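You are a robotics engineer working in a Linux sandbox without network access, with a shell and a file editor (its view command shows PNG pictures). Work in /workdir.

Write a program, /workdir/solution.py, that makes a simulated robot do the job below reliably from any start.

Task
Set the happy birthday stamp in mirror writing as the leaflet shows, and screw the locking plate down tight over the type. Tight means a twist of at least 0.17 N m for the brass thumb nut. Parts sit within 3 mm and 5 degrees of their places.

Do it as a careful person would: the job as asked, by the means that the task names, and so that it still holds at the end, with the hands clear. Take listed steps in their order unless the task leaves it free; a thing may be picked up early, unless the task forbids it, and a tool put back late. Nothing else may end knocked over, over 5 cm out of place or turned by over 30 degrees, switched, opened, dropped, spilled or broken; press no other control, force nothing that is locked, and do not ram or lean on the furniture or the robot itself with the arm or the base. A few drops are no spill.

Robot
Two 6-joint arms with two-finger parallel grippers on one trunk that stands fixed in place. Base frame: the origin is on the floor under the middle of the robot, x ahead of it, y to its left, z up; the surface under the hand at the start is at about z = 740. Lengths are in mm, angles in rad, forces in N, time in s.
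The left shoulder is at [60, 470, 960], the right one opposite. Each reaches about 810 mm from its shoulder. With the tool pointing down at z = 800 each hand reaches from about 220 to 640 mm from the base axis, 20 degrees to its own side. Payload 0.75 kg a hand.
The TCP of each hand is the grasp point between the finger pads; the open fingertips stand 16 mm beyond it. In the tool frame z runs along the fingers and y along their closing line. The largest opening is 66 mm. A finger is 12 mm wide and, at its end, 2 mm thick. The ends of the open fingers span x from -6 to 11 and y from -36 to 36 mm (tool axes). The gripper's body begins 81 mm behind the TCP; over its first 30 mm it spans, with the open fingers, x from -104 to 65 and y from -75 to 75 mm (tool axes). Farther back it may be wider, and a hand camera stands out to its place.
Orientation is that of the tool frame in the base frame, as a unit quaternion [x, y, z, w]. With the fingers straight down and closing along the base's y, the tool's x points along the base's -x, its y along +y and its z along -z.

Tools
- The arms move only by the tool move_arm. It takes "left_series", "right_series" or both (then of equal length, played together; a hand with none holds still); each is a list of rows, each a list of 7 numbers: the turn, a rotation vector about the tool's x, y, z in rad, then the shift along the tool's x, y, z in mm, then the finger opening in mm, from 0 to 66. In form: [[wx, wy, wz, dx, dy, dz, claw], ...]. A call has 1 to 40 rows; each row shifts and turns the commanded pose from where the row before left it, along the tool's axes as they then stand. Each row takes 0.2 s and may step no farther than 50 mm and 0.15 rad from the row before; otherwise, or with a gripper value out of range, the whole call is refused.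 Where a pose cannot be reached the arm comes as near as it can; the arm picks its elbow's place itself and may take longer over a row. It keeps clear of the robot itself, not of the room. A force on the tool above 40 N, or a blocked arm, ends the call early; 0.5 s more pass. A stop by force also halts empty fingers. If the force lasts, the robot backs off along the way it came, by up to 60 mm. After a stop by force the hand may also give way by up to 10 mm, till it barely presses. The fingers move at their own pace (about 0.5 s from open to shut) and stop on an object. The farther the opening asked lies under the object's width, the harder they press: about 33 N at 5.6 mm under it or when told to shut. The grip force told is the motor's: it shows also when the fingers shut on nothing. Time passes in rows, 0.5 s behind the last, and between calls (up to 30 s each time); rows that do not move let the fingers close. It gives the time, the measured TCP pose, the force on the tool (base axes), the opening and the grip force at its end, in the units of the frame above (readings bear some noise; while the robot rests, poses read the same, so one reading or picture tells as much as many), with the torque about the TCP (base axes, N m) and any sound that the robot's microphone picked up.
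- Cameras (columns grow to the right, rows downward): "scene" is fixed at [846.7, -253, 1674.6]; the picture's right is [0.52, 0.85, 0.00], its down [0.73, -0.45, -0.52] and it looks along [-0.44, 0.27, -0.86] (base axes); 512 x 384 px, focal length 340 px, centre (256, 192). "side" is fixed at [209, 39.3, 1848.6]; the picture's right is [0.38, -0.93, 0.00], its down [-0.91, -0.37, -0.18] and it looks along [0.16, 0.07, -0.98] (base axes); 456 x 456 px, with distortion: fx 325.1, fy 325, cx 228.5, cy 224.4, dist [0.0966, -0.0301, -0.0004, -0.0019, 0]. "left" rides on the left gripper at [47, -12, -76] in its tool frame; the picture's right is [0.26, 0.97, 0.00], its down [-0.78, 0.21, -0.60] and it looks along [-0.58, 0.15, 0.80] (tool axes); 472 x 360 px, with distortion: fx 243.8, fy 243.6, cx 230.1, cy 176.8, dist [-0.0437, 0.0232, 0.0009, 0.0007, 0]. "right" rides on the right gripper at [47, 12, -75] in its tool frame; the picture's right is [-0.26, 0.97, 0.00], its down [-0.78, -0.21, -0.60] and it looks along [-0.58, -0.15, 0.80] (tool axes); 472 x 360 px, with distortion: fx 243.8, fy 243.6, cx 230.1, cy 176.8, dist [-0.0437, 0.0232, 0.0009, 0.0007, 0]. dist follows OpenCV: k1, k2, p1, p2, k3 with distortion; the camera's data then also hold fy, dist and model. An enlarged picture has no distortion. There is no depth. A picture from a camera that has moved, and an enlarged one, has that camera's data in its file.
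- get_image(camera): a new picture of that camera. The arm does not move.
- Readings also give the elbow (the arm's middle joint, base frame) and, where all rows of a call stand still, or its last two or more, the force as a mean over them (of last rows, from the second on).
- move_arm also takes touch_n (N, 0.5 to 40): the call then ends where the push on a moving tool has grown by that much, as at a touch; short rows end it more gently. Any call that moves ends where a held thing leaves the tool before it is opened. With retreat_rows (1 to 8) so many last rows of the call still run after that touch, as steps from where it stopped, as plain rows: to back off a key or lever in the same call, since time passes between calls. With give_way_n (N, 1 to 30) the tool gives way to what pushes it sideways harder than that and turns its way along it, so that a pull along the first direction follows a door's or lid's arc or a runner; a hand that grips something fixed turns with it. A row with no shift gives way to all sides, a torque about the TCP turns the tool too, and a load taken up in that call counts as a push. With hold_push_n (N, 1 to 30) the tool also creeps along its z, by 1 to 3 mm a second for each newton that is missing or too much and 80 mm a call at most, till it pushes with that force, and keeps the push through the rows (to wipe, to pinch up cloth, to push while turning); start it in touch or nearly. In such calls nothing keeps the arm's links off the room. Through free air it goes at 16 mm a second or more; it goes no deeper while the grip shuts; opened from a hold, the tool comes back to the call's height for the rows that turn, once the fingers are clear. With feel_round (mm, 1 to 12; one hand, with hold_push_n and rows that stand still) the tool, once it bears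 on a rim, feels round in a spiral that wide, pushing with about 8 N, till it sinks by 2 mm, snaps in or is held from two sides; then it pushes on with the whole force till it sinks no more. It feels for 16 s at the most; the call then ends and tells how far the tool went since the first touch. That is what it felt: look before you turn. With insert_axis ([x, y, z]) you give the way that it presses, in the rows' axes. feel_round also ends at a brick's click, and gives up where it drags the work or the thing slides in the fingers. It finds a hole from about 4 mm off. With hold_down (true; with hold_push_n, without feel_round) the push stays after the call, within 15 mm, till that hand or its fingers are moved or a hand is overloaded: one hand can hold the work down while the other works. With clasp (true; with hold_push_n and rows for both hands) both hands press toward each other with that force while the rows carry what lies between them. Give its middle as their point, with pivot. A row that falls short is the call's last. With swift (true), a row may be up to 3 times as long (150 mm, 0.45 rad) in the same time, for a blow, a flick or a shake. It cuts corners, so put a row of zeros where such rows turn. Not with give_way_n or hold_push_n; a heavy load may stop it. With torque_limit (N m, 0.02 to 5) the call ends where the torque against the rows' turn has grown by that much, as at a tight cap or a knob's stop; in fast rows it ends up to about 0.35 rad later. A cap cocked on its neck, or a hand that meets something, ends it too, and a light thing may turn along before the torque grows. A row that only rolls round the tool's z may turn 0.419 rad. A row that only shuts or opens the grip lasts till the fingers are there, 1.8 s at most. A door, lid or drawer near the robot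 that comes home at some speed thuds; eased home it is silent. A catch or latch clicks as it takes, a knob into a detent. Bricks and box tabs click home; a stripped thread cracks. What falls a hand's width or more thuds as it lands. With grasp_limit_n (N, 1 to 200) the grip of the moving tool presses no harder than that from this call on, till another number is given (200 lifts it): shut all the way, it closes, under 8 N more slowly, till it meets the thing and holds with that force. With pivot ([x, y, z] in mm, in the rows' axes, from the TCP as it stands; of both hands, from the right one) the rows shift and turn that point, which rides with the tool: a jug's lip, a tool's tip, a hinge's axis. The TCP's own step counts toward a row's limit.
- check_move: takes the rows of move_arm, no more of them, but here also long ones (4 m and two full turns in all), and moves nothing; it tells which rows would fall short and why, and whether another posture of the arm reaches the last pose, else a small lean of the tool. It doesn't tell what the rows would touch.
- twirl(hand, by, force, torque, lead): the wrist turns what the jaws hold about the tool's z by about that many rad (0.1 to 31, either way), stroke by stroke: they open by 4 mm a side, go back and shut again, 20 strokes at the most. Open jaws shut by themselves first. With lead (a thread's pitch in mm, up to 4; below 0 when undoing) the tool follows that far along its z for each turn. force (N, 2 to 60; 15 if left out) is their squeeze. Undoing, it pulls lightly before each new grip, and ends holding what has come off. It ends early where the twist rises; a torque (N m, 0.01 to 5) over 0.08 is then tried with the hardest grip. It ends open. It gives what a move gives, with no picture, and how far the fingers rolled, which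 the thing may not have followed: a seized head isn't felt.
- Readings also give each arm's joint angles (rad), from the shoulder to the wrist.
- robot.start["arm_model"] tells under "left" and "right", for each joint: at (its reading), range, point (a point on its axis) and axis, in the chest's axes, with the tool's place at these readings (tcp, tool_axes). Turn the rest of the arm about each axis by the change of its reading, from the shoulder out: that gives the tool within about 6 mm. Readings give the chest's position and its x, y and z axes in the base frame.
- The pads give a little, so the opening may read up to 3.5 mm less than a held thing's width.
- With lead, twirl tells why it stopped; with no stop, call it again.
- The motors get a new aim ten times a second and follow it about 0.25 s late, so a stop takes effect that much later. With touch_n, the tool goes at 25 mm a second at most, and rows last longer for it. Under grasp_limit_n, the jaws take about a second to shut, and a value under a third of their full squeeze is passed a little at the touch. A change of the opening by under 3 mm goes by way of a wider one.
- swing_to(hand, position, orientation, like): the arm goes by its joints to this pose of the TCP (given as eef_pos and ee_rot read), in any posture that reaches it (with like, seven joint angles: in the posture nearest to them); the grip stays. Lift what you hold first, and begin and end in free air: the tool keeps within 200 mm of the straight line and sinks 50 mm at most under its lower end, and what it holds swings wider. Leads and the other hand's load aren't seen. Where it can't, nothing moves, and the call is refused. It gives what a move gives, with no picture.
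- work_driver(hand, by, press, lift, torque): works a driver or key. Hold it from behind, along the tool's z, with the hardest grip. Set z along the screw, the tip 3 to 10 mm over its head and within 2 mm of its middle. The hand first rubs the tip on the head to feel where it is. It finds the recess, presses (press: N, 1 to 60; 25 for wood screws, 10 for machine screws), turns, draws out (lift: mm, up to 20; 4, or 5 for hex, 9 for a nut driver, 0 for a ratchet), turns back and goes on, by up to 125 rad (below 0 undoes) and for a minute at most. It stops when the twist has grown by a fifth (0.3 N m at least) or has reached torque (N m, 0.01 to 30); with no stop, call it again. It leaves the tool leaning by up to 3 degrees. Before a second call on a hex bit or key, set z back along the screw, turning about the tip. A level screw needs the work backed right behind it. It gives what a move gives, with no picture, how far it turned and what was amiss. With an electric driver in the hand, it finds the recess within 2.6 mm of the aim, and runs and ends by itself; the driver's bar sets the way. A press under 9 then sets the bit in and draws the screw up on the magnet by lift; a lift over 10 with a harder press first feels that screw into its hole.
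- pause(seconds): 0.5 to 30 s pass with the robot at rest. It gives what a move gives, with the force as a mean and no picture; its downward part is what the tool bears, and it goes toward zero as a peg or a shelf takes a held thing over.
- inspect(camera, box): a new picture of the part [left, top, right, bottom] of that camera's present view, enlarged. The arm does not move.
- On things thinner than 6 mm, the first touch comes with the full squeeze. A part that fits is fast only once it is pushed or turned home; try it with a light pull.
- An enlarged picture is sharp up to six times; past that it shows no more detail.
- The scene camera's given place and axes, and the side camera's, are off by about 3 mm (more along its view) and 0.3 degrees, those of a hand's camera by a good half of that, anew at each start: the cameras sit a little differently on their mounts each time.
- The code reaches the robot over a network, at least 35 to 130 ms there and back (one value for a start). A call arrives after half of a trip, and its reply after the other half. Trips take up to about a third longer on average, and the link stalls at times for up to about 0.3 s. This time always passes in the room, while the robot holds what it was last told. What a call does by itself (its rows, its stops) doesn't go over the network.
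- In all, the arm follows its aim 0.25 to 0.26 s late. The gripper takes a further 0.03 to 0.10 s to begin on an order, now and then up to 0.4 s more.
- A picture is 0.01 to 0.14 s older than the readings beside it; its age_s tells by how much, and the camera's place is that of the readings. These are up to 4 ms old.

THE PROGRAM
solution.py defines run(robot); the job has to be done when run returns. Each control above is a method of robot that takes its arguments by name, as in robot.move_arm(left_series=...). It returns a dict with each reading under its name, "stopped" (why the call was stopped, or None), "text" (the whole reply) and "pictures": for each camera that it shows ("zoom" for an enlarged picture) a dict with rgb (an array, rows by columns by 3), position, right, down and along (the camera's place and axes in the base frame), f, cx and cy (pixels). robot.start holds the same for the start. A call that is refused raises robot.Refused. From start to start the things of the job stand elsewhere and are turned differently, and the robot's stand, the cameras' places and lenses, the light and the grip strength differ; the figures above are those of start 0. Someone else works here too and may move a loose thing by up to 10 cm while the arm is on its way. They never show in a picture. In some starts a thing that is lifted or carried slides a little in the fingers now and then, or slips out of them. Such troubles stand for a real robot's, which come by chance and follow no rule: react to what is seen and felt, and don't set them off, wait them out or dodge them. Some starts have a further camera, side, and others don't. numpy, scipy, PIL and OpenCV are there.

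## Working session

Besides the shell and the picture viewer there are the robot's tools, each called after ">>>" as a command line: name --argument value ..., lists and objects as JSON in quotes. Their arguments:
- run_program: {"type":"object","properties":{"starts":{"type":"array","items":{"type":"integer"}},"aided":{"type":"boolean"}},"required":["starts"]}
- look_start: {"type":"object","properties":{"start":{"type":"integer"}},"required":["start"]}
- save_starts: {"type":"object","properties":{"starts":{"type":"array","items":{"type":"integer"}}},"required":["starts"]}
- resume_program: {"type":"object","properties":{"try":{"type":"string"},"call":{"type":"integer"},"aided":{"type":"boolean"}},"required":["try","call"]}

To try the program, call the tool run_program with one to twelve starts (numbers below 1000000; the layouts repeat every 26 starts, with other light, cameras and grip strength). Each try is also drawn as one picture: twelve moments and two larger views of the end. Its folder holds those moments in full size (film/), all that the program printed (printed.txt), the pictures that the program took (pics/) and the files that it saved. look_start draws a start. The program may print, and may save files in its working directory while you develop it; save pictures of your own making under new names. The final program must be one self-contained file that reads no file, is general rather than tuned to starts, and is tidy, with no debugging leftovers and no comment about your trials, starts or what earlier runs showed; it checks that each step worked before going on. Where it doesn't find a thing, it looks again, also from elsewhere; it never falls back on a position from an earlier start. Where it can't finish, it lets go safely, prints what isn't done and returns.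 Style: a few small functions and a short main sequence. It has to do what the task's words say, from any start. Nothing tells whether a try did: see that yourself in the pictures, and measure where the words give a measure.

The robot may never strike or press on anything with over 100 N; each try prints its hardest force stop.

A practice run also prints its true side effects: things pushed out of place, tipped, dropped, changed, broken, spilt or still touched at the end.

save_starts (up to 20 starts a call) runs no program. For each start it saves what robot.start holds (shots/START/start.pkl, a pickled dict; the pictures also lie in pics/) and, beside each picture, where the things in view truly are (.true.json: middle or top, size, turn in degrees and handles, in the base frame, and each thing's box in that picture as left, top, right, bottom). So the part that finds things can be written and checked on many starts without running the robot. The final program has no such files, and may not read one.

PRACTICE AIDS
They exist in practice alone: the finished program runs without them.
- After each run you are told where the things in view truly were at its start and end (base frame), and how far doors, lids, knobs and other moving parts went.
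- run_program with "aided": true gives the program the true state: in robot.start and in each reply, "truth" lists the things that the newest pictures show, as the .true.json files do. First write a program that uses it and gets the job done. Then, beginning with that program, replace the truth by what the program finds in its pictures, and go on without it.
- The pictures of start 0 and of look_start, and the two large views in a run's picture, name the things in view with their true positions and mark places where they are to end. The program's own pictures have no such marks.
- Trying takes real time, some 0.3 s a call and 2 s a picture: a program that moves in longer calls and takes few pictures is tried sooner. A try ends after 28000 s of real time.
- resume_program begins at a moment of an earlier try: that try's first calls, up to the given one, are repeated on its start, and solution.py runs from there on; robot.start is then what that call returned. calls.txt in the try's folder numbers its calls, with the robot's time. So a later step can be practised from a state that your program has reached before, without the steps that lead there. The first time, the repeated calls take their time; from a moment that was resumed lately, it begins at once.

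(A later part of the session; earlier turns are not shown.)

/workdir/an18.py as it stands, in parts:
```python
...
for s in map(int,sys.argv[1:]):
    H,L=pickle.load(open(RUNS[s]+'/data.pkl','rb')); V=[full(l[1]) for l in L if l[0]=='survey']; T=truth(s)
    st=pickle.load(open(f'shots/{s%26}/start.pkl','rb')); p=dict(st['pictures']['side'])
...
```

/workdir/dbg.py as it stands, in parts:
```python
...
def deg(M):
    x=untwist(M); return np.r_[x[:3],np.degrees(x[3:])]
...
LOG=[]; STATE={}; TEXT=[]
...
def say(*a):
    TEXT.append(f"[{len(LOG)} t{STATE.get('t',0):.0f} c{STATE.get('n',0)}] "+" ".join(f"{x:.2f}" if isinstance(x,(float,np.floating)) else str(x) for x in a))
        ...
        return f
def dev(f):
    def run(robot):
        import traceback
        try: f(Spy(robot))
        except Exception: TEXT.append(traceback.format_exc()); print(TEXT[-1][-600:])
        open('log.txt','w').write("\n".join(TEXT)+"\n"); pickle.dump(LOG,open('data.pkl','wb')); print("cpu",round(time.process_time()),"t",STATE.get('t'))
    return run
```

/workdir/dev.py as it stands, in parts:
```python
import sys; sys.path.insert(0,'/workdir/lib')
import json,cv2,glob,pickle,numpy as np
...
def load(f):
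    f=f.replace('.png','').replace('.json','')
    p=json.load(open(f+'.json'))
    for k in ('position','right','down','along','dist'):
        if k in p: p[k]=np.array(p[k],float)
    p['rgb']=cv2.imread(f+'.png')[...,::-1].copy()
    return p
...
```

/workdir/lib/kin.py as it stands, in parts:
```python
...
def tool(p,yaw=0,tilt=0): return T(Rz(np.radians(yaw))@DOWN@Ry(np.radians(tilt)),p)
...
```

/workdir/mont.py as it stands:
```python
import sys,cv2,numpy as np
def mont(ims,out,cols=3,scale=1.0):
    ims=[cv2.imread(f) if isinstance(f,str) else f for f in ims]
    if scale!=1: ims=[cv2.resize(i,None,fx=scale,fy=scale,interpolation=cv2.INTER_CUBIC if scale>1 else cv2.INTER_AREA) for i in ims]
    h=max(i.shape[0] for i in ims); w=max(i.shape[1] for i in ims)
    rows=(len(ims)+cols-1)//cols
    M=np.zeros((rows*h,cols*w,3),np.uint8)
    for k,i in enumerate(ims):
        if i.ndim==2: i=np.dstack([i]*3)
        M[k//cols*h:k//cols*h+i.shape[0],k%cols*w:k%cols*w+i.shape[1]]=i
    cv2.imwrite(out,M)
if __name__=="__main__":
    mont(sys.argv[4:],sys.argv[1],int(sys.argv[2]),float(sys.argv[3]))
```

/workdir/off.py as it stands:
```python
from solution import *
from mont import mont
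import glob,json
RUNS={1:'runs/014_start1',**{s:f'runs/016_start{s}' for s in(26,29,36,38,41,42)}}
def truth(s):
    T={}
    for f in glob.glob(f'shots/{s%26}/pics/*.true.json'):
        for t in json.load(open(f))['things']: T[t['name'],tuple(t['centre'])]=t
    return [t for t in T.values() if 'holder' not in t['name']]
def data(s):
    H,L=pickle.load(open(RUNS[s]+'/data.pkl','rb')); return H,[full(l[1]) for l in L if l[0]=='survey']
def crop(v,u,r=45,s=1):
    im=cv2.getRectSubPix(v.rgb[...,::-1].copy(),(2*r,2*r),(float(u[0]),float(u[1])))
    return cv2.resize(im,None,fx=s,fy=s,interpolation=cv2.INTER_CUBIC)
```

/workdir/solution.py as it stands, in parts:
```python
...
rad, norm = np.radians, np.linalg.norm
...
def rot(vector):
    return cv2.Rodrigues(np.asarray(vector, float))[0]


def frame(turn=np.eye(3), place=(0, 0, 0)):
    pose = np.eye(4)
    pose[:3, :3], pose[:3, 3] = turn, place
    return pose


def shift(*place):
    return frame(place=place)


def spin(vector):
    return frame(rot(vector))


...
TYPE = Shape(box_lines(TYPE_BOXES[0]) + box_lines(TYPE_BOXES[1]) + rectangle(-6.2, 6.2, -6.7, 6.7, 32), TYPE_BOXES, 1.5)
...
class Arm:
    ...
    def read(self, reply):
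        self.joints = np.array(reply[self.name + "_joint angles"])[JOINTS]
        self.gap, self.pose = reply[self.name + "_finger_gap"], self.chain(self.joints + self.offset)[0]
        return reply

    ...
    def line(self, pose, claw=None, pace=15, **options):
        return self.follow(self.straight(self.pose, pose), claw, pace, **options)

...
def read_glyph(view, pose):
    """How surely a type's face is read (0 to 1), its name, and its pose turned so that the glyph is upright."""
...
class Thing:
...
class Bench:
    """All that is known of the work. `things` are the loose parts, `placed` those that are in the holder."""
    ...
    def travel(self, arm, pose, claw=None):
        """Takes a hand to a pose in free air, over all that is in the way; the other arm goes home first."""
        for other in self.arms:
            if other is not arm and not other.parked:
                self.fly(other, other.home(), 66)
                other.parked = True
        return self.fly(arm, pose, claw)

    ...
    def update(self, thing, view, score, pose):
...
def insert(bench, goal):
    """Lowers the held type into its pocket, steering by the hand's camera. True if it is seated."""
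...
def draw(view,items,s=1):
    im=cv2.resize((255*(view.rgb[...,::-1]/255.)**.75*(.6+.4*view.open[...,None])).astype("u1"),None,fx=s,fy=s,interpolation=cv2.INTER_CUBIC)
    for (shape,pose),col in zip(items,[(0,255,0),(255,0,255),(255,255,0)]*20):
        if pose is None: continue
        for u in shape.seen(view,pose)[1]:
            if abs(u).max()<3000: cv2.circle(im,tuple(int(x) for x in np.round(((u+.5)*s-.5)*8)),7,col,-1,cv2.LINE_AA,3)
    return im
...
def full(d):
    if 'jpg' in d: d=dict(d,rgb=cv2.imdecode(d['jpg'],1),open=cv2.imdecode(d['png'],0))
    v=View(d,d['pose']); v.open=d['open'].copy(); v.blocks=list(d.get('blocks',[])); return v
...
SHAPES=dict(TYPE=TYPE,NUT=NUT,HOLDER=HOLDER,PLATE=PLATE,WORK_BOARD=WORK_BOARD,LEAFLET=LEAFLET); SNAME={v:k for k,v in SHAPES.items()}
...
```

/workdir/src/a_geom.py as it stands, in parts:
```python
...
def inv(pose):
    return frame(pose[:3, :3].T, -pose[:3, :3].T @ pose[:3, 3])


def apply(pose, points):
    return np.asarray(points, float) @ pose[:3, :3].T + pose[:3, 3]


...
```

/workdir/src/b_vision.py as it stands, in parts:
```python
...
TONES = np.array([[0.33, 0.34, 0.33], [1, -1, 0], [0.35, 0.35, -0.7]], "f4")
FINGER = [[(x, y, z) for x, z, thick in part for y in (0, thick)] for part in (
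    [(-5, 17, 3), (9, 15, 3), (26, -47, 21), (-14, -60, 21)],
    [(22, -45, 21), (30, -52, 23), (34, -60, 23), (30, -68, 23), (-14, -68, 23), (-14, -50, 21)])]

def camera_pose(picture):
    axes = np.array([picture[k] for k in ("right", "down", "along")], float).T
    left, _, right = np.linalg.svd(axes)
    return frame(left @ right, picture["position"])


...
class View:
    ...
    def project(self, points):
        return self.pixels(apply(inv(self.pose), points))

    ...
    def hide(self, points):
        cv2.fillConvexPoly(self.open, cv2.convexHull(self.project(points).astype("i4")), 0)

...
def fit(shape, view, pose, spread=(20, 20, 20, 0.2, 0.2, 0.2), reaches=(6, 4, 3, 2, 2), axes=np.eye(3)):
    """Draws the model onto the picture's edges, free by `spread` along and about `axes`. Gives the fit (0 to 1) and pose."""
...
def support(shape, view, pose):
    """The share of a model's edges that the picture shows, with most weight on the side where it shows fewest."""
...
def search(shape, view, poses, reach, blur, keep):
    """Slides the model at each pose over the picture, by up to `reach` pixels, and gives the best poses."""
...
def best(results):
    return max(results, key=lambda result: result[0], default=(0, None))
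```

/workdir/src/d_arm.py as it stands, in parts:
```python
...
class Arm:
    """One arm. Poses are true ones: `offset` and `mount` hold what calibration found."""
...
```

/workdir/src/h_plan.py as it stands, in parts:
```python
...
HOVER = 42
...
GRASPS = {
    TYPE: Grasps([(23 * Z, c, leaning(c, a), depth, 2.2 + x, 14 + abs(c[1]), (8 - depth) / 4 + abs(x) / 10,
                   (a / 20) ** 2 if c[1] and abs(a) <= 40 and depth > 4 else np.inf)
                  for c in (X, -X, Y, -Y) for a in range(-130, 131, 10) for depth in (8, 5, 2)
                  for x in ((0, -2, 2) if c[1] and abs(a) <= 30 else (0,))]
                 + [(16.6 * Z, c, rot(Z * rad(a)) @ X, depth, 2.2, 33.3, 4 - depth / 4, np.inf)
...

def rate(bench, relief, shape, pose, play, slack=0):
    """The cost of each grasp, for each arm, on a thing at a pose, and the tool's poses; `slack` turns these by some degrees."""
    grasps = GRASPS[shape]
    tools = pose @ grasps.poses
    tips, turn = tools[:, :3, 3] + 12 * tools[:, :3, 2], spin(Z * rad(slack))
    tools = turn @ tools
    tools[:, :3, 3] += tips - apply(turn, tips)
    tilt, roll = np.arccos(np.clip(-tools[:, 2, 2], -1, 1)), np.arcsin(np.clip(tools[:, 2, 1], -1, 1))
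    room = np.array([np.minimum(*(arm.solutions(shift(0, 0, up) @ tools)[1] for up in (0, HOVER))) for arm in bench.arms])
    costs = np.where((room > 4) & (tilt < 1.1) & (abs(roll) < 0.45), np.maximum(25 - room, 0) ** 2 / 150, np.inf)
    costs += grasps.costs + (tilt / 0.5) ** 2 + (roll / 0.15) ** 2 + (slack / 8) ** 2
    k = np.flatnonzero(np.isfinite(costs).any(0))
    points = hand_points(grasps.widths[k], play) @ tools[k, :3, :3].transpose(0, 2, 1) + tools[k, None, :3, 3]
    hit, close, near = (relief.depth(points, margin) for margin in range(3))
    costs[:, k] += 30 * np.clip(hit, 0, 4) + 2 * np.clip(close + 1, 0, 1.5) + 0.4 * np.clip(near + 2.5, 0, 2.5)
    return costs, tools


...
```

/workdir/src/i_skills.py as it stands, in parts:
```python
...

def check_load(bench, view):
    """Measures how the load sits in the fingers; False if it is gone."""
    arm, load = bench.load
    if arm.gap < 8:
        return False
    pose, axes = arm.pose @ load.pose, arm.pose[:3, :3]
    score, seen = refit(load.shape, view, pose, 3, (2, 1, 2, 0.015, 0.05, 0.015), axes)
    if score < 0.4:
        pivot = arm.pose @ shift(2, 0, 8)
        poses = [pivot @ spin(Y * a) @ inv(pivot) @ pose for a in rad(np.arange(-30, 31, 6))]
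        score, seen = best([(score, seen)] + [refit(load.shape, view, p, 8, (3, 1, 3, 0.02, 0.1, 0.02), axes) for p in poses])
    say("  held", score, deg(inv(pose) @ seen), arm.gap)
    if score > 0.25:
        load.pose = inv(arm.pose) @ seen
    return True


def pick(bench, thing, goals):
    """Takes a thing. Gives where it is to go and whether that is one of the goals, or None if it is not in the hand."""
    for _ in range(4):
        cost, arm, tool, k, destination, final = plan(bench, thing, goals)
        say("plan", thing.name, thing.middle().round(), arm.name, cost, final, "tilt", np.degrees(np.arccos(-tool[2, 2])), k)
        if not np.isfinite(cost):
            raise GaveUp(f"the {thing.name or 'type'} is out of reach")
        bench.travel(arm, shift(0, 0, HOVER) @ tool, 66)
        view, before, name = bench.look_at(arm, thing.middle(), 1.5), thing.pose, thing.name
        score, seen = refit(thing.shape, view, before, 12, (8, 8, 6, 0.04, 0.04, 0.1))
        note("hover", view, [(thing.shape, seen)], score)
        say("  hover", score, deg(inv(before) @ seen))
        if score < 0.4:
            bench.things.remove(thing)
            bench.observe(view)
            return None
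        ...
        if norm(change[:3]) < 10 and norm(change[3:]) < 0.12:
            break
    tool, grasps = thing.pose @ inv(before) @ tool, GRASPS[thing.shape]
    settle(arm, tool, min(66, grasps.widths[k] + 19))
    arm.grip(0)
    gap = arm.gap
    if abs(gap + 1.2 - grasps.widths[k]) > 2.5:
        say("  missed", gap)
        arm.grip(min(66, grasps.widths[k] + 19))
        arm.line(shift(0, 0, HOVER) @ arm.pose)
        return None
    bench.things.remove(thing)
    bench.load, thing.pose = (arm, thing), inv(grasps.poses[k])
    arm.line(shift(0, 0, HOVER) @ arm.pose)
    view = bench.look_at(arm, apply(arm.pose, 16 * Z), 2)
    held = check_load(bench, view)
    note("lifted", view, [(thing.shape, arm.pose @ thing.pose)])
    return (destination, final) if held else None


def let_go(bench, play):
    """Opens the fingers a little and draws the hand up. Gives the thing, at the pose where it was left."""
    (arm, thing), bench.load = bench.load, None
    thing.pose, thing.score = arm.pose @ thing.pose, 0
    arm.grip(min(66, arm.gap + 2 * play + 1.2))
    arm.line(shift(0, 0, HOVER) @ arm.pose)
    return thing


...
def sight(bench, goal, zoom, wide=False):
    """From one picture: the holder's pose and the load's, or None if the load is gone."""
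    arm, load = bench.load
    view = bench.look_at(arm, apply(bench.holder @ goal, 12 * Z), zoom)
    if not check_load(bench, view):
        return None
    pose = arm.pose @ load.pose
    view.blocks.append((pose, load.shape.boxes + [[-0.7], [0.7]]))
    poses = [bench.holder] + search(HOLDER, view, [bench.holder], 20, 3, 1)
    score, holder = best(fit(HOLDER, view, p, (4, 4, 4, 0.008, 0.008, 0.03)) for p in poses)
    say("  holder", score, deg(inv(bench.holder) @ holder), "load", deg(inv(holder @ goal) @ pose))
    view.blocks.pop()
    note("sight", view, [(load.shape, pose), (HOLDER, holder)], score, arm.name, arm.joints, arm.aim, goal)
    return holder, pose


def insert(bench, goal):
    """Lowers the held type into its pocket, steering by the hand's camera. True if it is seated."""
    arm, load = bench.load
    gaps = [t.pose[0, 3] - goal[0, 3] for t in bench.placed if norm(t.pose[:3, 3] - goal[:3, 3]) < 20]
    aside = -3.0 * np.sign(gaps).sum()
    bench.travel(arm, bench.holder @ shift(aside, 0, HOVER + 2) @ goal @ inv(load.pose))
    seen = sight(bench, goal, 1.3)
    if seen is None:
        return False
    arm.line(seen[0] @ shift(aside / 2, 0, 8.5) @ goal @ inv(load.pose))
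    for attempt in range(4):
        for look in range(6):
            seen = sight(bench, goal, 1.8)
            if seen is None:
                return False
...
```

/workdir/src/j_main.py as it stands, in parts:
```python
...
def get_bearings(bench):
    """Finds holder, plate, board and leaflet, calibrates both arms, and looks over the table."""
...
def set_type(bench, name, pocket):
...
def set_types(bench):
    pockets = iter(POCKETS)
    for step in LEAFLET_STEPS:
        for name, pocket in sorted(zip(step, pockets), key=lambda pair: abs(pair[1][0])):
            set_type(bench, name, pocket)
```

>>> run_program --starts '[0]'

```text
start 0: the program ran to its end; ended at 383 s after 183 calls; force stops 0; side effects: type a4 is still touched; picture: runs/017_start0/film.png
truly, at the start (base frame, mm): greeting stamp holder middle [410.0, -15.0, 768.0], turned -90.0 degrees; leaf type middle [345.0, 86.0, 766.0], turned -137.0 degrees; flower type middle [418.0, 324.0, 766.0], turned 56.0 degrees; letter h type middle [508.0, 321.0, 766.0], turned 2.0 degrees; letter a type middle [450.0, 377.0, 757.0], turned 92.0 degrees; letter p type middle [286.0, -76.0, 766.0], turned 42.0 degrees; letter p type middle [339.0, -137.0, 766.0], turned 25.0 degrees; letter y type middle [323.0, -293.0, 766.0], turned -84.0 degrees; flower type middle [400.0, 162.0, 766.0], turned 42.0 degrees; leaf type middle [628.0, 224.0, 755.0], turned -82.0 degrees; letter b type middle [504.0, -262.0, 766.0], turned 144.0 degrees; letter i type middle [481.0, -119.0, 766.0], turned -117.0 degrees; letter r type middle [250.0, 247.0, 757.0], turned 103.0 degrees; letter t type middle [497.0, 137.0, 766.0], turned 172.0 degrees; letter h type middle [281.0, -127.0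, 766.0], turned 63.0 degrees; letter d type middle [284.0, 67.0, 766.0], turned 171.0 degrees
truly, at the end (base frame, mm): greeting stamp holder middle [410.0, -15.0, 768.0], turned -90.0 degrees; leaf type middle [345.0, 86.0, 766.0], turned -137.0 degrees; flower type middle [418.0, 324.0, 766.0], turned 56.0 degrees; letter h type middle [508.0, 321.0, 766.0], turned 2.0 degrees; letter a type middle [414.0, -1.0, 799.0], turned -89.0 degrees; letter p type middle [286.0, -76.0, 766.0], turned 42.0 degrees; letter p type middle [425.0, 0.0, 774.0], turned 121.0 degrees; letter y type middle [323.0, -293.0, 766.0], turned -84.0 degrees; flower type middle [400.0, 162.0, 766.0], turned 42.0 degrees; leaf type middle [628.0, 224.0, 755.0], turned -82.0 degrees; letter b type middle [504.0, -262.0, 766.0], turned 144.0 degrees; letter i type middle [481.0, -119.0, 766.0], turned -117.0 degrees; letter r type middle [250.0, 247.0, 757.0], turned 103.0 degrees; letter t type middle [497.0, 137.0, 766.0], turned 172.0 degrees; letter h type middle [281.0, -127.0, 766.0], turned 63.0 degrees; letter d type middle [284.0, 67.0, 766.0], turned 171.0 degrees
Traceback (most recent call last):
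  File "solution.py", line 1150, in run
    try: f(Spy(robot))
         ~^^^^^^^^^^^^
  File "solution.py", line 1158, in run
    set_types(bench)
    ~~~~~~~~~^^^^^^^
  File "solution.py", line 1117, in set_types
    set_type(bench, name, pocket)
    ~~~~~~~~^^^^^^^^^^^^^^^^^^^^^
  File "solution.py", line 1103, in set_type
    raise GaveUp("insert")
<run_path>.GaveUp: insert

cpu 158 t 383.1
```

```bash
cd /workdir && cut -c1-190 runs/017_start0/log.txt | head -90; cat > sh.py <<'E'
import sys,glob; sys.path.insert(0,'/workdir')
from solution import *
from mont import mont
L=pickle.load(open(glob.glob('runs/'+sys.argv[1]+'*')[0]+'/data.pkl','rb'))
ims=[]
for i in sys.argv[2:]:
    l=L[int(i)]; im=draw(full(l[1]),[(SHAPES[n],p) for n,p in l[2]],1); cv2.putText(im,f'{i} {l[0]}',(4,16),0,.55,(0,0,255),2); ims.append(im)
mont(ims,'v/a.png',3 if len(ims)<7 else 4,1.3 if len(ims)<7 else 1)
E
```

```text
[4 t9 c8] fixed [  0.72 407.44 -14.25] [  0.82 536.81 -14.29] [  0.81 440.03 -18.1 ] [  0.86 637.96  30.25]
[16 t108 c34] cal [413.62 -16.37 749.     0.     0.   -90.3 ] [0.34 0.56 0.4  0.48 0.33 0.28] 12
[40 t214 c83] survey 20 plate[537, -14, 759] Y[284, -337, 760] A[710, -248, 753] B[506, -264, 761] Y[325, -293, 763] P[342, -138, 762] P[289, -76, 762] H[284, -127, 761] nut[308, -30, 743] n
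[40 t214 c83] plan P [ 342. -138.  762.] right 0.50 True tilt 10.30 228
[41 t222 c86]   hover 0.63 [-0.03 -0.36 -0.6   0.03  0.06 -0.61]
[41 t224 c87]   settle [-0.3   0.41 -0.49]
[41 t227 c90]   held 0.21 [-0.95  0.28  2.55 -0.03 -0.82  0.05] 13.90
[42 t232 c92]   held 0.28 [-10.51   5.4   -3.43   0.19  20.14   0.11] 13.90
[42 t232 c92]   holder 0.79 [-1.12  0.55  0.61 -0.12 -0.03 -0.02] load [-9.9   4.33 42.67  0.29 20.24  0.47]
[43 t235 c94]   held 0.25 [-4.72  1.6  -3.72  0.15 -1.56  0.13] 13.90
[43 t235 c94]   holder 0.52 [ 0.23  0.29 -0.84 -0.01  0.08  0.09] load [-3.59  2.08 19.    0.07  4.97  0.1 ]
[44 t235 c94]    step [ 0.75  0.07 -0.  ] -0.10 15.01
[44 t238 c96]   held 0.24 [-8.77  1.26  3.46  0.45 14.91  0.18] 13.90
[44 t238 c96]   holder 0.54 [ 0.    0.35 -0.47  0.04  0.06  0.18] load [-3.5   2.81 19.53  0.2   5.01 -0.09]
[45 t238 c96]    step [ 0.11  0.25 -0.  ] 0.09 15.54
[45 t240 c98]   held 0.26 [-15.21   1.5    3.12   0.21  27.29   0.11] 13.90
[45 t240 c98]   holder 0.51 [ 0.48  0.72 -0.66  0.06  0.04  0.09] load [-18.76   3.86  24.75   0.31  32.19   0.07]
[46 t240 c98]    step [ -0.2  -13.99   0.  ] -0.07 20.77
[46 t242 c100]   held 0.30 [  8.99   0.09  -3.71  -0.2  -23.69   0.26] 13.90
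[46 t242 c100]   holder 0.45 [ 0.54  0.67 -1.17 -0.18 -0.03  0.11] load [-13.36   4.09  18.04   0.46   8.61   0.31]
[47 t242 c100]    step [-1.55 -9.99  0.  ] -0.31 14.02
[47 t245 c102]   held 0.37 [-16.92  -0.49   0.56   0.06  23.13  -0.24] 13.90
[47 t245 c102]   holder 0.14 [ 0.    0.66  0.03 -0.   -0.    0.07] load [-30.33   4.26  21.07   0.3   31.75   0.12]
[48 t245 c102]    step [ -1.32 -26.4    0.  ] -0.12 17.07
[48 t247 c104]   held 0.41 [ 12.93  -0.1   -5.46  -0.32 -24.38   0.18] 13.90
[48 t247 c104]   holder 0.44 [ 0.61  0.2  -0.83 -0.19  0.03  0.04] load [-22.95   3.93  11.44   0.17   7.25   0.38]
[49 t247 c104]    step [ -2.64 -21.11   0.  ] -0.38 7.43
[49 t251 c107]   held 0.33 [-8.39  0.16  3.42 -0.67 11.98 -0.78] 13.90
[49 t251 c107]   holder 0.51 [ 0.42  0.76 -0.69 -0.03 -0.01  0.23] load [-7.35 -0.07  1.49 -1.6  13.77 -0.6 ]
[50 t251 c107]    DOWN 0 [-7.35 -0.07  1.49]
[51 t256 c110] SET P 0.21 [-2.45 -0.02  0.78  0.94  0.59 -0.99] (np.float32(0.48755348), 'P')
[51 t256 c110] plan A [ 710. -248.  753.] right 20.79 False tilt 50.65 187
[52 t262 c112]   hover 0.26 [-3.79 -0.61 -0.24 -0.64  0.24  0.4 ]
[53 t262 c112] plan A [455. 376. 757.] left 8.01 True tilt 19.95 364
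[54 t276 c115]   hover 0.52 [-0.63 -0.12  0.21 -0.99  0.61 -0.59]
[54 t278 c116]   settle [ 0.82 -1.41  1.02]
[54 t282 c120]   held 0.16 [ 0.3  -1.   -0.51 -0.24 -1.43 -0.03] 13.90
[55 t290 c122]   held 0.30 [ 14.88   4.84  -1.72   1.46 -25.9   -0.52] 13.90
[55 t290 c122]   holder 0.79 [ 0.59 -1.15 -0.04 -0.09 -0.03 -0.31] load [ 18.06   4.91  43.98   1.67 -25.96  -0.52]
[56 t292 c124]   held 0.34 [ 8.12  1.43 -4.14 -0.2  -6.13  0.32] 13.90
[56 t292 c124]   holder 0.80 [ 0.13 -0.63 -0.21 -0.15 -0.12 -0.17] load [ 22.52   3.82  28.9    0.94 -22.06  -0.28]
[57 t292 c124]    step [ 0.28 17.31  0.  ] 0.28 24.93
[57 t294 c126]   held 0.39 [ 1.63 -0.13  3.09 -0.25  1.71 -0.06] 13.90
[57 t294 c126]   holder 0.82 [-0.35 -0.59 -0.58 -0.17 -0.15 -0.15] load [ 23.5    3.85  26.13   0.74 -20.31  -0.17]
[58 t294 c126]    step [-0.14 18.78  0.  ] 0.17 22.18
[58 t297 c128]   held 0.39 [-0.18  0.06 -0.2  -0.    0.12 -0.02] 13.80
[58 t297 c128]   holder 0.80 [ 0.34 -1.4  -0.26 -0.17 -0.07 -0.2 ] load [ 23.53   3.81  26.53   0.72 -20.28  -0.17]
[59 t297 c128]    step [-0.04 18.77  0.  ] 0.17 22.55
[59 t300 c130]   held 0.38 [-3.92 -0.07 -0.98 -0.    5.99  0.01] 13.80
[59 t300 c130]   holder 0.44 [ 0.   -1.63 -0.11  0.02 -0.   -0.36] load [ 21.9    3.72  26.02   0.65 -14.49  -0.04]
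[60 t300 c130]    step [ 0.1  17.26  0.  ] 0.04 22.02
[60 t303 c132]   held 0.35 [-0.61  0.3  -3.33  0.2  -1.56  0.01] 13.80
[60 t303 c132]   holder 0.44 [ 0.   -1.15 -0.46  0.02  0.   -0.27] load [ 23.2    3.25  24.74   0.88 -15.99  -0.1 ]
[61 t303 c132]    step [ 0.35 18.79  0.  ] 0.10 20.74
[61 t305 c134]   held 0.36 [-0.82  0.97  2.67  0.39 -0.1  -0.1 ] 13.80
[61 t305 c134]   holder 0.79 [ 0.3  -0.76  0.34 -0.17 -0.11 -0.19] load [ 22.31   3.45  27.33   1.56 -16.11  -0.32]
[62 t305 c134]    step [ 0.39 17.38  0.  ] 0.32 23.36
[62 t310 c137]   held 0.36 [-4.96 -1.29 -4.01 -0.06 17.43 -0.3 ] 13.80
[62 t310 c137]   holder 0.37 [ 0.17 -0.57 -0.37  0.01 -0.01 -0.26] load [17.63  0.68  6.18  0.81  1.67 -0.06]
[63 t310 c137]    DOWN 0 [17.63  0.68  6.18]
[63 t312 c139]   held 0.42 [-2.52 -0.16 -7.02  1.43 10.92 -0.08] 13.80
[63 t312 c139]   holder 0.23 [-0.23 -1.    0.22 -0.   -0.01 -0.25] load [-1.04  0.24 -0.88  1.5  10.7   0.04]
[64 t312 c139]    step [-1.24  0.17  0.  ] -0.04 -4.88
[64 t315 c141]   held 0.37 [ 3.24  0.5  -0.28 -0.24 -6.53  0.24] 13.80
[64 t315 c141]   holder 0.28 [ 0.   -1.04  0.48  0.   -0.01 -0.29] load [ 2.85  0.21  3.07 -0.31 -6.23  0.22]
[65 t315 c141]    step [-0.39  3.06  0.  ] -0.22 -0.93
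[65 t321 c143]   held 0.41 [ 0.95  1.63 -1.21 -0.17 -1.46  0.31] 13.80
[65 t321 c143]   holder 0.79 [ 0.6  -1.73  0.01 -0.16 -0.1  -0.28] load [ 2.    0.73  8.96 -0.13 -1.84  0.26]
[66 t321 c143]    step [0.26 0.86 0.  ] -0.26 4.96
[66 t323 c145]   held 0.43 [-0.01 -0.12 -0.54 -0.11  0.    0.05] 13.80
[66 t323 c145]   holder 0.87 [ 0.39 -1.46  0.18 -0.09 -0.03 -0.28] load [ 2.04  0.61  8.96 -0.35 -1.77  0.36]
[67 t323 c145]    step [0.38 0.9  0.  ] -0.36 4.96
[67 t325 c147]   held 0.45 [ 3.23 -0.85 -3.17  0.13 -3.6  -0.42] 13.80
[67 t325 c147]   holder 0.80 [ 0.77 -1.08  0.36 -0.1  -0.12 -0.3 ] load [ 2.82  0.69  5.53  0.05 -4.74  0.12]
[68 t325 c147]    step [-0.36  2.46  0.  ] -0.12 1.54
[68 t329 c149]   held 0.40 [ 1.79 -0.54 -1.3   0.11 -0.15  0.2 ] 13.80
[68 t329 c149]   holder 0.73 [-0.22 -1.49 -0.72 -0.03  0.02 -0.31] load [ 2.41  0.5   3.6   0.1  -4.27  0.09]
[69 t329 c149]    step [-0.56  2.51  0.  ] -0.09 -0.40
[69 t335 c152]   held 0.40 [ 0.42  0.92  2.42  0.12  0.67 -0.24] 13.80
[69 t335 c152]   holder 0.70 [-0.52 -1.27 -0.72  0.02 -0.02 -0.24] load [ 2.92  0.44  4.86  0.26  0.58 -0.18]
[70 t335 c152]    DOWN 1 [2.92 0.44 4.86]
[70 t338 c154]   held 0.43 [ 2.19  0.58 -1.79  0.65  0.74  0.15] 13.80
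[70 t338 c154]   holder 0.79 [-0.4  -0.96 -0.28 -0.2  -0.1  -0.21] load [ 0.59  0.72  2.65  0.65  0.97 -0.07]
[71 t338 c154]    step [-0.99  0.92  0.  ] 0.07 -1.36
[71 t340 c156]   held 0.43 [ 1.63  1.23 -1.31  0.44 -0.6   0.04] 13.80
[71 t340 c156]   holder 0.27 [-0.43 -0.68  0.33 -0.   -0.01 -0.35] load [ 1.01  0.49  2.6   0.3  -0.49  0.06]
[72 t340 c156]    step [-0.77  1.35  0.  ] -0.06 -1.40
[72 t342 c158]   held 0.41 [-0.23  0.27  0.77 -0.25  1.37  0.15] 13.80
[72 t342 c158]   holder 0.73 [ 0.06 -1.12 -0.76 -0.09 -0.14 -0.24] load [-0.39  0.66  7.65 -0.08  1.35 -0.03]
[73 t342 c158]    step [ 0.07 -1.24  0.  ] 0.03 3.65
```

```bash
cd /workdir && python sh.py 017 41 42 43 50 51 54 66 72; grep survey runs/017_start0/log.txt
```

```text
[40 t214 c83] survey 20 plate[537, -14, 759] Y[284, -337, 760] A[710, -248, 753] B[506, -264, 761] Y[325, -293, 763] P[342, -138, 762] P[289, -76, 762] H[284, -127, 761] nut[308, -30, 743] nut[351, -71, 748] I[485, -120, 761] flower[424, 324, 759] A[455, 376, 757] H[514, 320, 760] None[635, 221, 751] T[503, 135, 761] flower[404, 161, 760] R[256, 246, 756] D[288, 66, 764] leaf[349, 84, 761]
```

View /workdir/v/a.png

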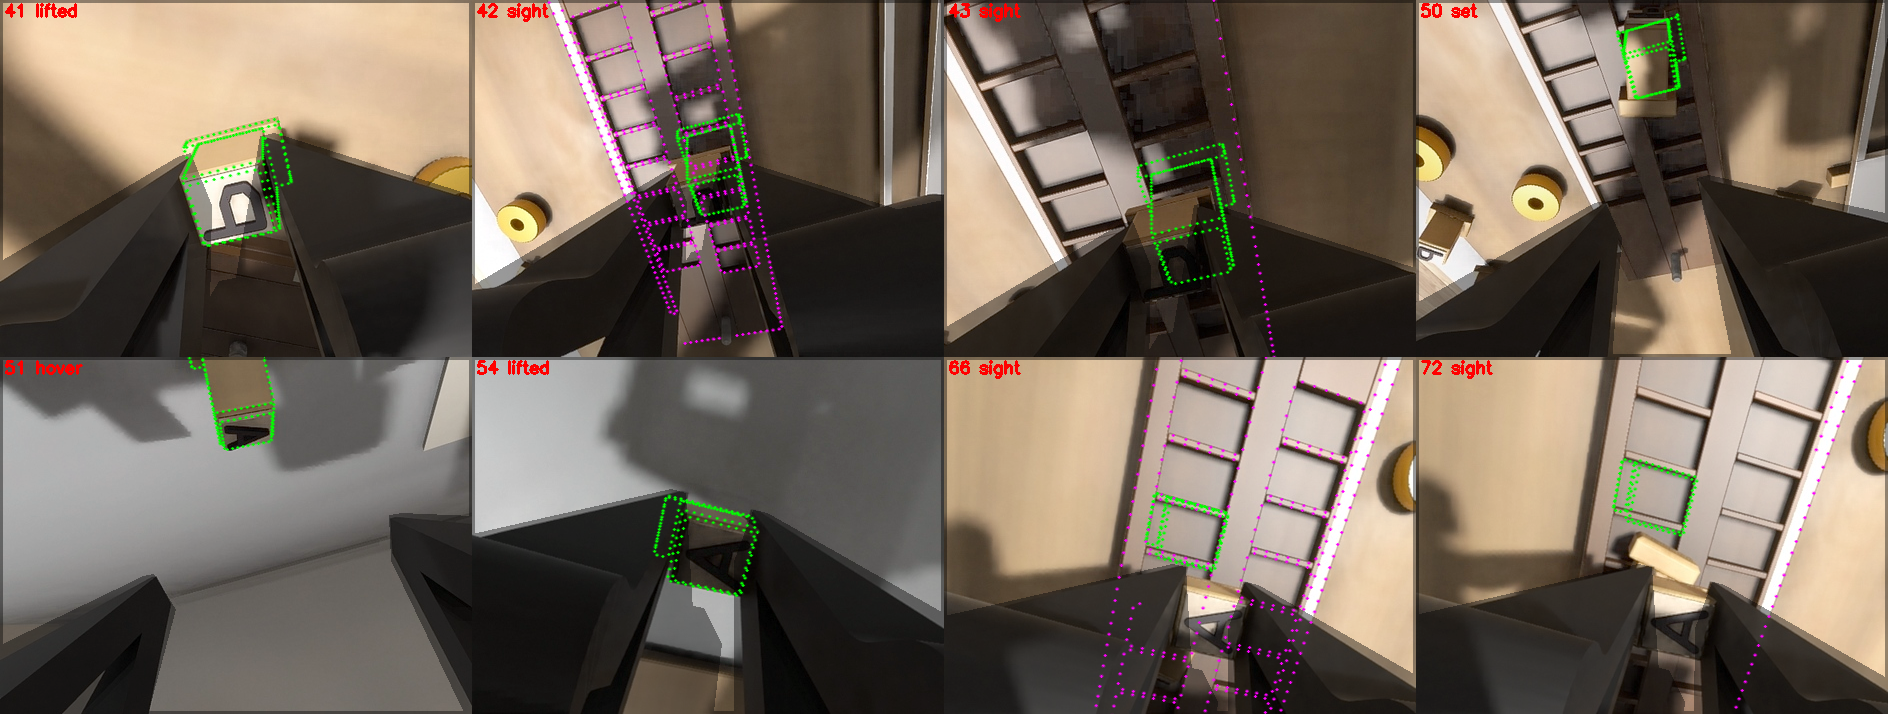

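```bash
cd /workdir && cat > an20.py <<'E'
from off import *
L=pickle.load(open('runs/017_start0/data.pkl','rb'))
st=pickle.load(open('shots/0/start.pkl','rb'))
class R: start=st
A={h:Arm(R,h) for h in('left','right')}
ims=[]
for i,h,gap in ((41,'right',13.9),(54,'left',13.9),(50,'right',26),(51,'right',66)):
    v=full(L[i][1]); tool=v.pose@inv(A[h].mount); s=1.9
    im=cv2.resize((255*(v.rgb[...,::-1]/255.)**.45).astype('u1'),None,fx=s,fy=s,interpolation=cv2.INTER_CUBIC)
    for side in(1,-1):
        for part,col in zip(FINGER,((0,255,0),(255,0,255),(0,0,255))):
            u=(v.project(apply(tool,(part+Y*(gap/2))*[1,side,1]))+.5)*s
            cv2.polylines(im,[cv2.convexHull(u.astype('i4'))],True,col,1,cv2.LINE_AA)
    ims.append(im)
mont(ims,'v/a.png',2)
E
python an20.py
```

```text
(no output)
```

View /workdir/v/a.png

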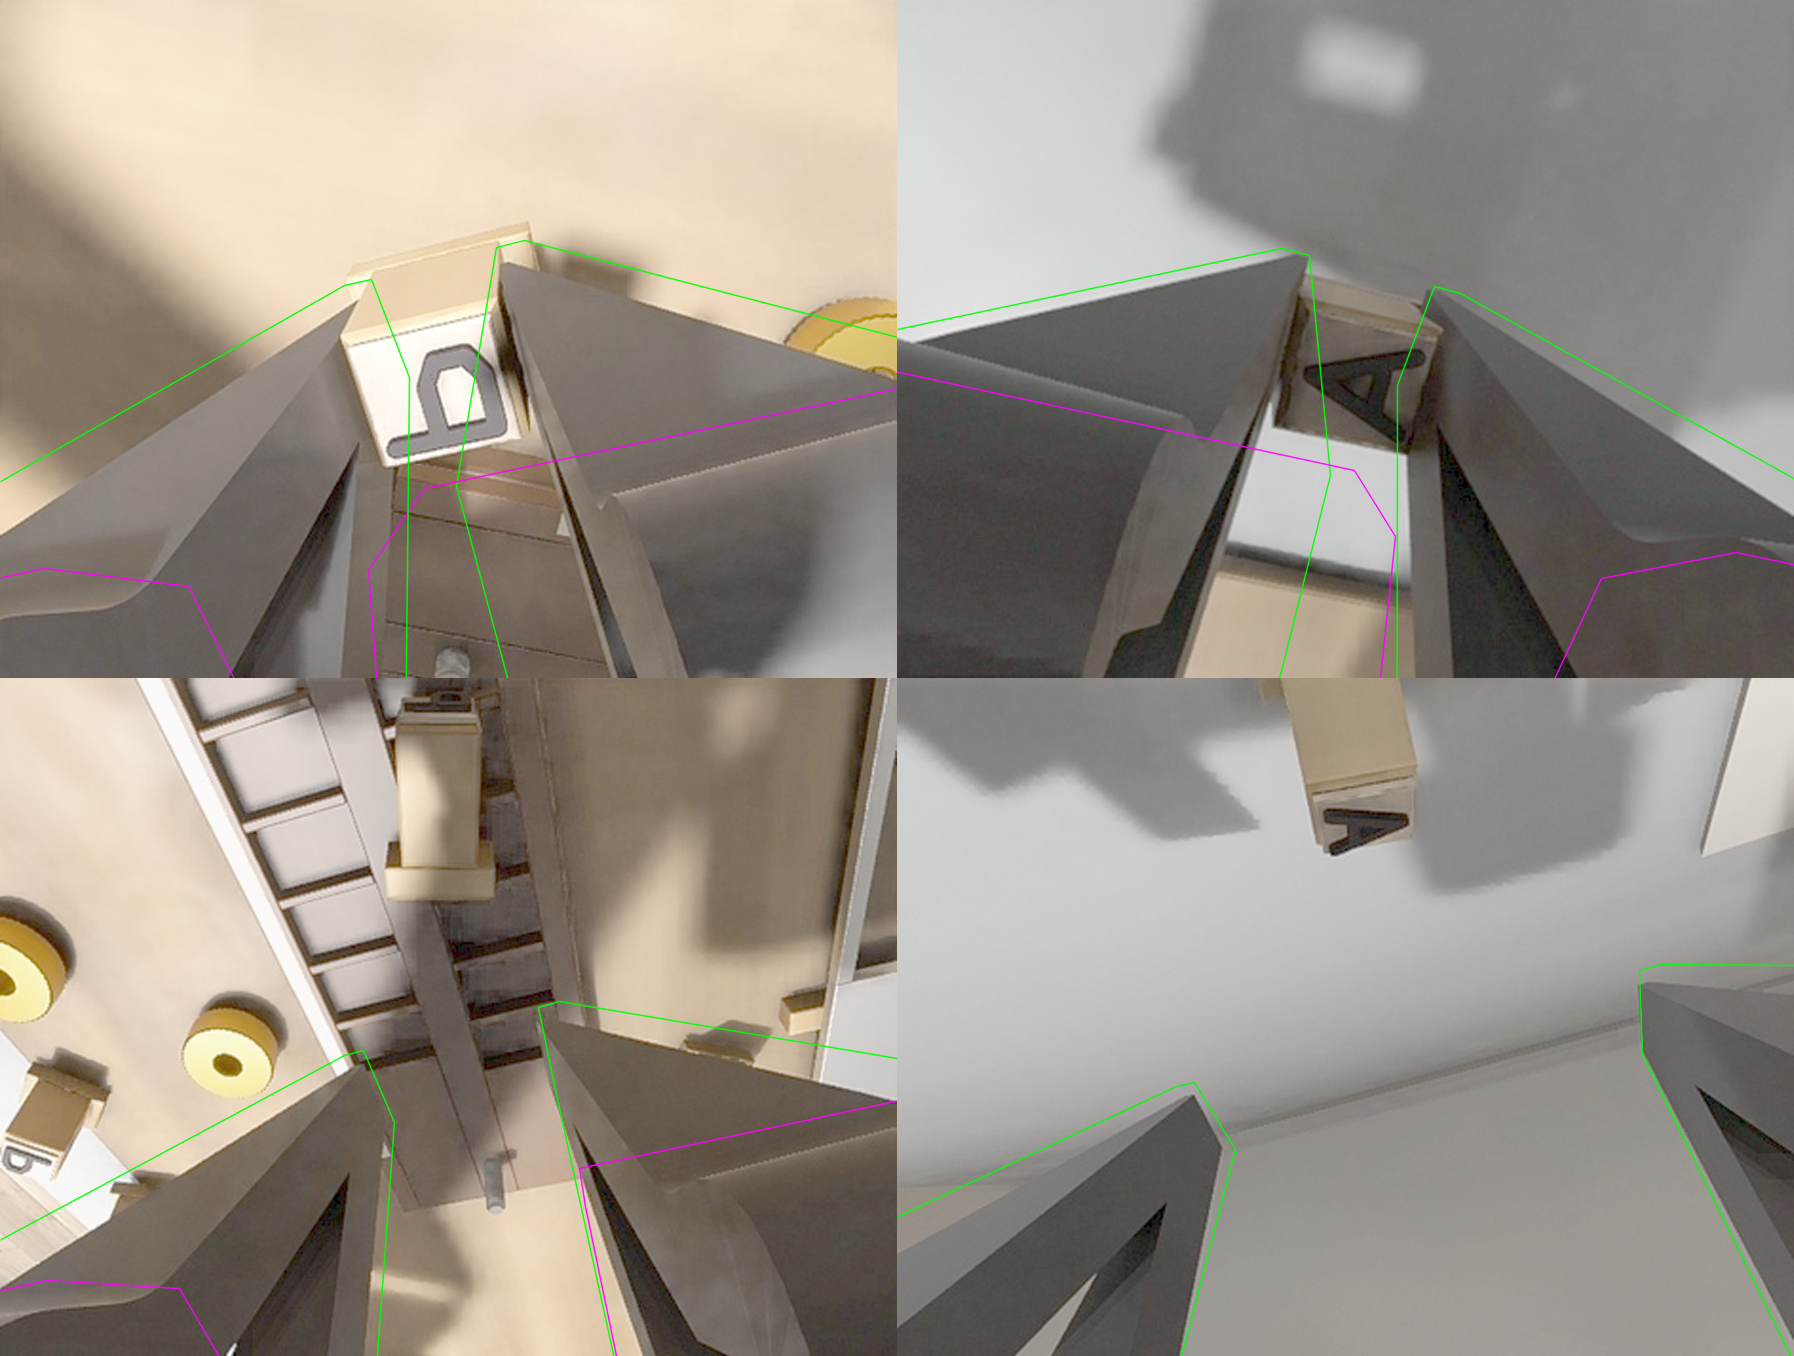

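```bash
cd /workdir && sed -n '81,85p' runs/017_start0/calls.txt | cut -c1-150; python - <<'E'
s=open('src/b_vision.py').read()
a=s.index('FINGER = '); b=s.index('def camera_pose')
s=s[:a]+'''FINGER = [[(x, y, z) for x, z, inner, outer in part for y in (inner, outer)] for part in (
    [(-4.5, 16.5, 0, 3), (8.3, 15, 0, 3), (26, -47, 6, 21), (-14, -60, 5, 21)],
    [(22, -45, 7, 21), (30, -52, 8, 23), (34, -60, 9, 23), (30, -68, 9, 23), (-14, -68, 8, 23), (-14, -50, 7, 21)])]


'''+s[b:]
open('src/b_vision.py','w').write(s)

s=open('src/h_plan.py').read()
s=s.replace('''                   (a / 20) ** 2 if c[1] and abs(a) <= 40 and depth > 4 else np.inf)''','''                   (a / 20) ** 2 + max(0, -5 - a) / 2 if c[1] and abs(a) <= 40 and depth > 4 else np.inf)''')
s=s.replace('''def rate(''','''def backed(tool):
    """The pose from which a tool comes in along its fingers."""
    return tool @ shift(0, 0, HOVER / tool[2, 2])


def rate(''')
open('src/h_plan.py','w').write(s)

s=open('src/i_skills.py').read()
a=s.index('def check_load'); b=s.index('def pick(')
s=s[:a]+'''def check_load(bench, view, loose=False):
    """Measures how the load sits in the fingers, more freely if it may sit `loose`; False if it is gone."""
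    arm, load = bench.load
    if arm.gap < 8:
        return False
    pose, axes, pivot = arm.pose @ load.pose, arm.pose[:3, :3], arm.pose @ shift(2, 0, 12)

    def rated(seen):
        if load.shape is not TYPE or load.name is None or np.dot(seen[:3, 2], view.pose[:3, 2]) > -0.5:
            return support(load.shape, view, seen) + 0.4, seen
        sure, name, _ = read_glyph(view, seen)
        return support(TYPE, view, seen) + 0.45 * sure * (name == load.name), seen

    spread = (2, 1, 2, 0.012, 0.015, 0.012) if loose else (0.4, 0.3, 0.4, 0.006, 0.012, 0.006)
    score, seen = rated(fit(load.shape, view, pose, spread, axes=axes)[1])
    if score < 0.78 or loose:
        poses = [pivot @ spin(Y * a) @ inv(pivot) @ pose for a in rad(np.arange(-24, 25, 4) if score < 0.6 else [0])]
        poses = search(load.shape, view, poses, 32, 4, 4)
        other = best(rated(fit(load.shape, view, p, (3, 3, 3, 0.012, 0.04, 0.012), axes=axes)[1]) for p in poses)
        if other[0] > max(score + 0.1 * (not loose), 0.65) and abs(apply(inv(pose), other[1][:3, 3]) @ pose[:3, :3].T @ axes[:, 1]) < 3:
            score, seen = other
    say("  held", score, deg(inv(pose) @ seen), arm.gap)
    if score > 0.6:
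        load.pose = inv(arm.pose) @ seen
    return True


'''+s[b:]
s=s.replace("bench.travel(arm, shift(0, 0, HOVER) @ tool, 66)","bench.travel(arm, backed(tool), 66)")
s=s.replace('''        arm.grip(min(66, grasps.widths[k] + 19))
        arm.line(shift(0, 0, HOVER) @ arm.pose)''','''        arm.grip(min(66, grasps.widths[k] + 19))
        arm.line(backed(arm.pose))''')
s=s.replace("bench.load, thing.pose = (arm, thing), inv(grasps.poses[k])\n","""bench.load = arm, thing
    aligned = rot(np.cross(arm.pose[:3, :3].T @ thing.pose[:3, :3] @ grasps.poses[k][:3, 1], Y)) @ arm.pose[:3, :3].T @ thing.pose[:3, :3]
    grip = apply(grasps.poses[k], (2, 0, 10))
    thing.pose = frame(aligned, apply(inv(arm.pose) @ thing.pose, grip) * [1, 0, 1]) @ shift(*-grip)
""")
s=s.replace("held = check_load(bench, view)","held = check_load(bench, view, True)")
s=s.replace('''    arm.grip(min(66, arm.gap + 2 * play + 1.2))
    arm.line(shift(0, 0, HOVER) @ arm.pose)''','''    arm.grip(min(66, arm.gap + 2 * play + 1.2))
    arm.line(backed(arm.pose))''')
s=s.replace("    if not check_load(bench, view):\n        return None\n    pose = arm.pose","    if not check_load(bench, view, wide):\n        return None\n    pose = arm.pose")
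s=s.replace("seen = sight(bench, goal, 1.3)","seen = sight(bench, goal, 1.5, True)")
open('src/i_skills.py','w').write(s)

s=open('src/j_main.py').read()
s=s.replace('''            set_type(bench, name, pocket)''','''            if not any(norm(t.pose[:2, 3] - pocket) < 1 for t in bench.placed):
                checkpoint(bench)
                set_type(bench, name, pocket)''')
open('src/j_main.py','w').write(s)

s=open('dbg.py').read()
s=s.replace("def dev(f):",'''POINTS={}
def checkpoint(b):
    th=lambda T:[dict(vars(t),shape=SNAME[t.shape]) for t in T]
    d=dict(vars(b),robot=None,arms=[dict(vars(a),robot=None,lens=dict(a.lens,rgb=a.lens['rgb'].shape)) for a in b.arms],things=th(b.things),placed=th(b.placed))
    POINTS[STATE['n']]=pickle.dumps(d); say("CHECKPOINT",STATE['n'])
def thaw(blob,robot,n):
    d=pickle.loads(blob); STATE['n']=n
    def obj(c,x): o=c.__new__(c); vars(o).update(x); return o
    th=lambda T:[obj(Thing,dict(t,shape=SHAPES[t['shape']])) for t in T]
    return obj(Bench,dict(d,robot=robot,things=th(d['things']),placed=th(d['placed']),arms=[obj(Arm,dict(a,robot=robot,lens=dict(a['lens'],rgb=np.zeros(a['lens']['rgb'],'u1')))) for a in d['arms']]))
def dev(f):''').replace("pickle.dump(LOG,open('data.pkl','wb'));","pickle.dump(LOG,open('data.pkl','wb')); pickle.dump(POINTS,open('points.pkl','wb'));")
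s=s.replace("print(TEXT[-1][-600:])","print(TEXT[-1][-260:])")
open('dbg.py','w').write(s)
E
cat > mk.sh <<'E'
#!/bin/sh
# mk.sh [run call]: dev build, optionally resuming from a checkpoint
cd /workdir; cat src/*.py dbg.py main.py > solution.py
if [ -n "$1" ]; then python -c "
import pickle,glob;P=pickle.load(open(glob.glob('runs/$1*')[0]+'/points.pkl','rb'));print('RESUME=(%r,%d)'%(P[$2],$2))" >> solution.py; else echo "RESUME=None" >> solution.py; fi
python -c "import solution"
E
cat > main.py <<'E'
@dev
def run(robot):
    if RESUME: bench=thaw(RESUME[0],robot,RESUME[1])
    else:
        bench=Bench(robot); get_bearings(bench)
    set_types(bench)
E
./mk.sh; python - <<'E'
from off import *
G=GRASPS[TYPE]
for k in (228,364): print(k,apply(G.poses[k],(47,0,-76)),G.final[k])
L=pickle.load(open('runs/017_start0/data.pkl','rb'))
st=pickle.load(open('shots/0/start.pkl','rb'))
class R: start=st
b=Bench(R); ims=[]
for h,nm,I in ((0,'P',(41,42,43,44,45,46,47)),(1,'A',(54,55,56,57,58))):
  arm=b.arms[h]; th=None
  for i in I:
    v=full(L[i][1]); arm.pose=v.pose@inv(arm.mount); arm.gap=13.9; v.open[3:-3,3:-3]=1
    for side, part in itertools.product((1, -1), FINGER): v.hide(apply(arm.pose, (part + Y * (arm.gap / 2 + 0.3)) * [1, side, 1]))
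    first=th is None
    if first: th=Thing(TYPE,inv(arm.pose)@L[i][2][0][1],nm); b.load=(arm,th)
    check_load(b,v,first); print(i,TEXT[-1],read_glyph(v,arm.pose@th.pose)[0]); ims.append(cv2.getRectSubPix(draw(v,[(TYPE,arm.pose@th.pose)],2),(300,300),tuple(2*v.project(apply(arm.pose@th.pose,20*Z)))))
mont(ims,'v/a.png',6)
E
```

```text
81 209.1 s inspect
82 213.7 s move_arm
83 213.8 s inspect
84 218.1 s move_arm
85 221.8 s move_arm
228 [-29.53   0.   113.5 ] 0.25
364 [ 14.22   0.   120.76] 1.0
41 [0 t0 c0]   held 0.35 [-0.84  0.12  2.01  0.1  -0.65 -0.12] 13.90 0
42 [0 t0 c0]   held 0.27 [-0.38 -0.21 -0.01 -0.07  0.4  -0.09] 13.90 0
43 [0 t0 c0]   held 0.31 [-0.33 -0.12  0.06 -0.11  0.42 -0.01] 13.90 0
44 [0 t0 c0]   held 0.28 [-0.34 -0.11  0.09 -0.06  0.43 -0.08] 13.90 0
45 [0 t0 c0]   held 0.30 [-0.35 -0.08 -0.01 -0.1   0.47 -0.02] 13.90 0
46 [0 t0 c0]   held 0.30 [-0.35 -0.09  0.02 -0.09  0.48 -0.04] 13.90 0
47 [0 t0 c0]   held 0.30 [-0.33 -0.1   0.08 -0.1   0.44  0.09] 13.90 0
54 [0 t0 c0]   held 0.61 [-0.17  0.29 -0.58 -0.04 -0.6   0.21] 13.90 0.8265832
55 [0 t0 c0]   held 0.50 [ 0.21 -0.02 -0.04  0.02 -0.55  0.04] 13.90 0.48059824
56 [0 t0 c0]   held 0.55 [ 0.17 -0.03  0.05  0.01 -0.49 -0.03] 13.90 0.7036778
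57 [0 t0 c0]   held 0.60 [ 0.1  -0.04  0.02  0.03 -0.36  0.01] 13.90 0.71226895
58 [0 t0 c0]   held 0.55 [-0.   -0.03 -0.    0.02 -0.18  0.  ] 13.90 0.6935555
```

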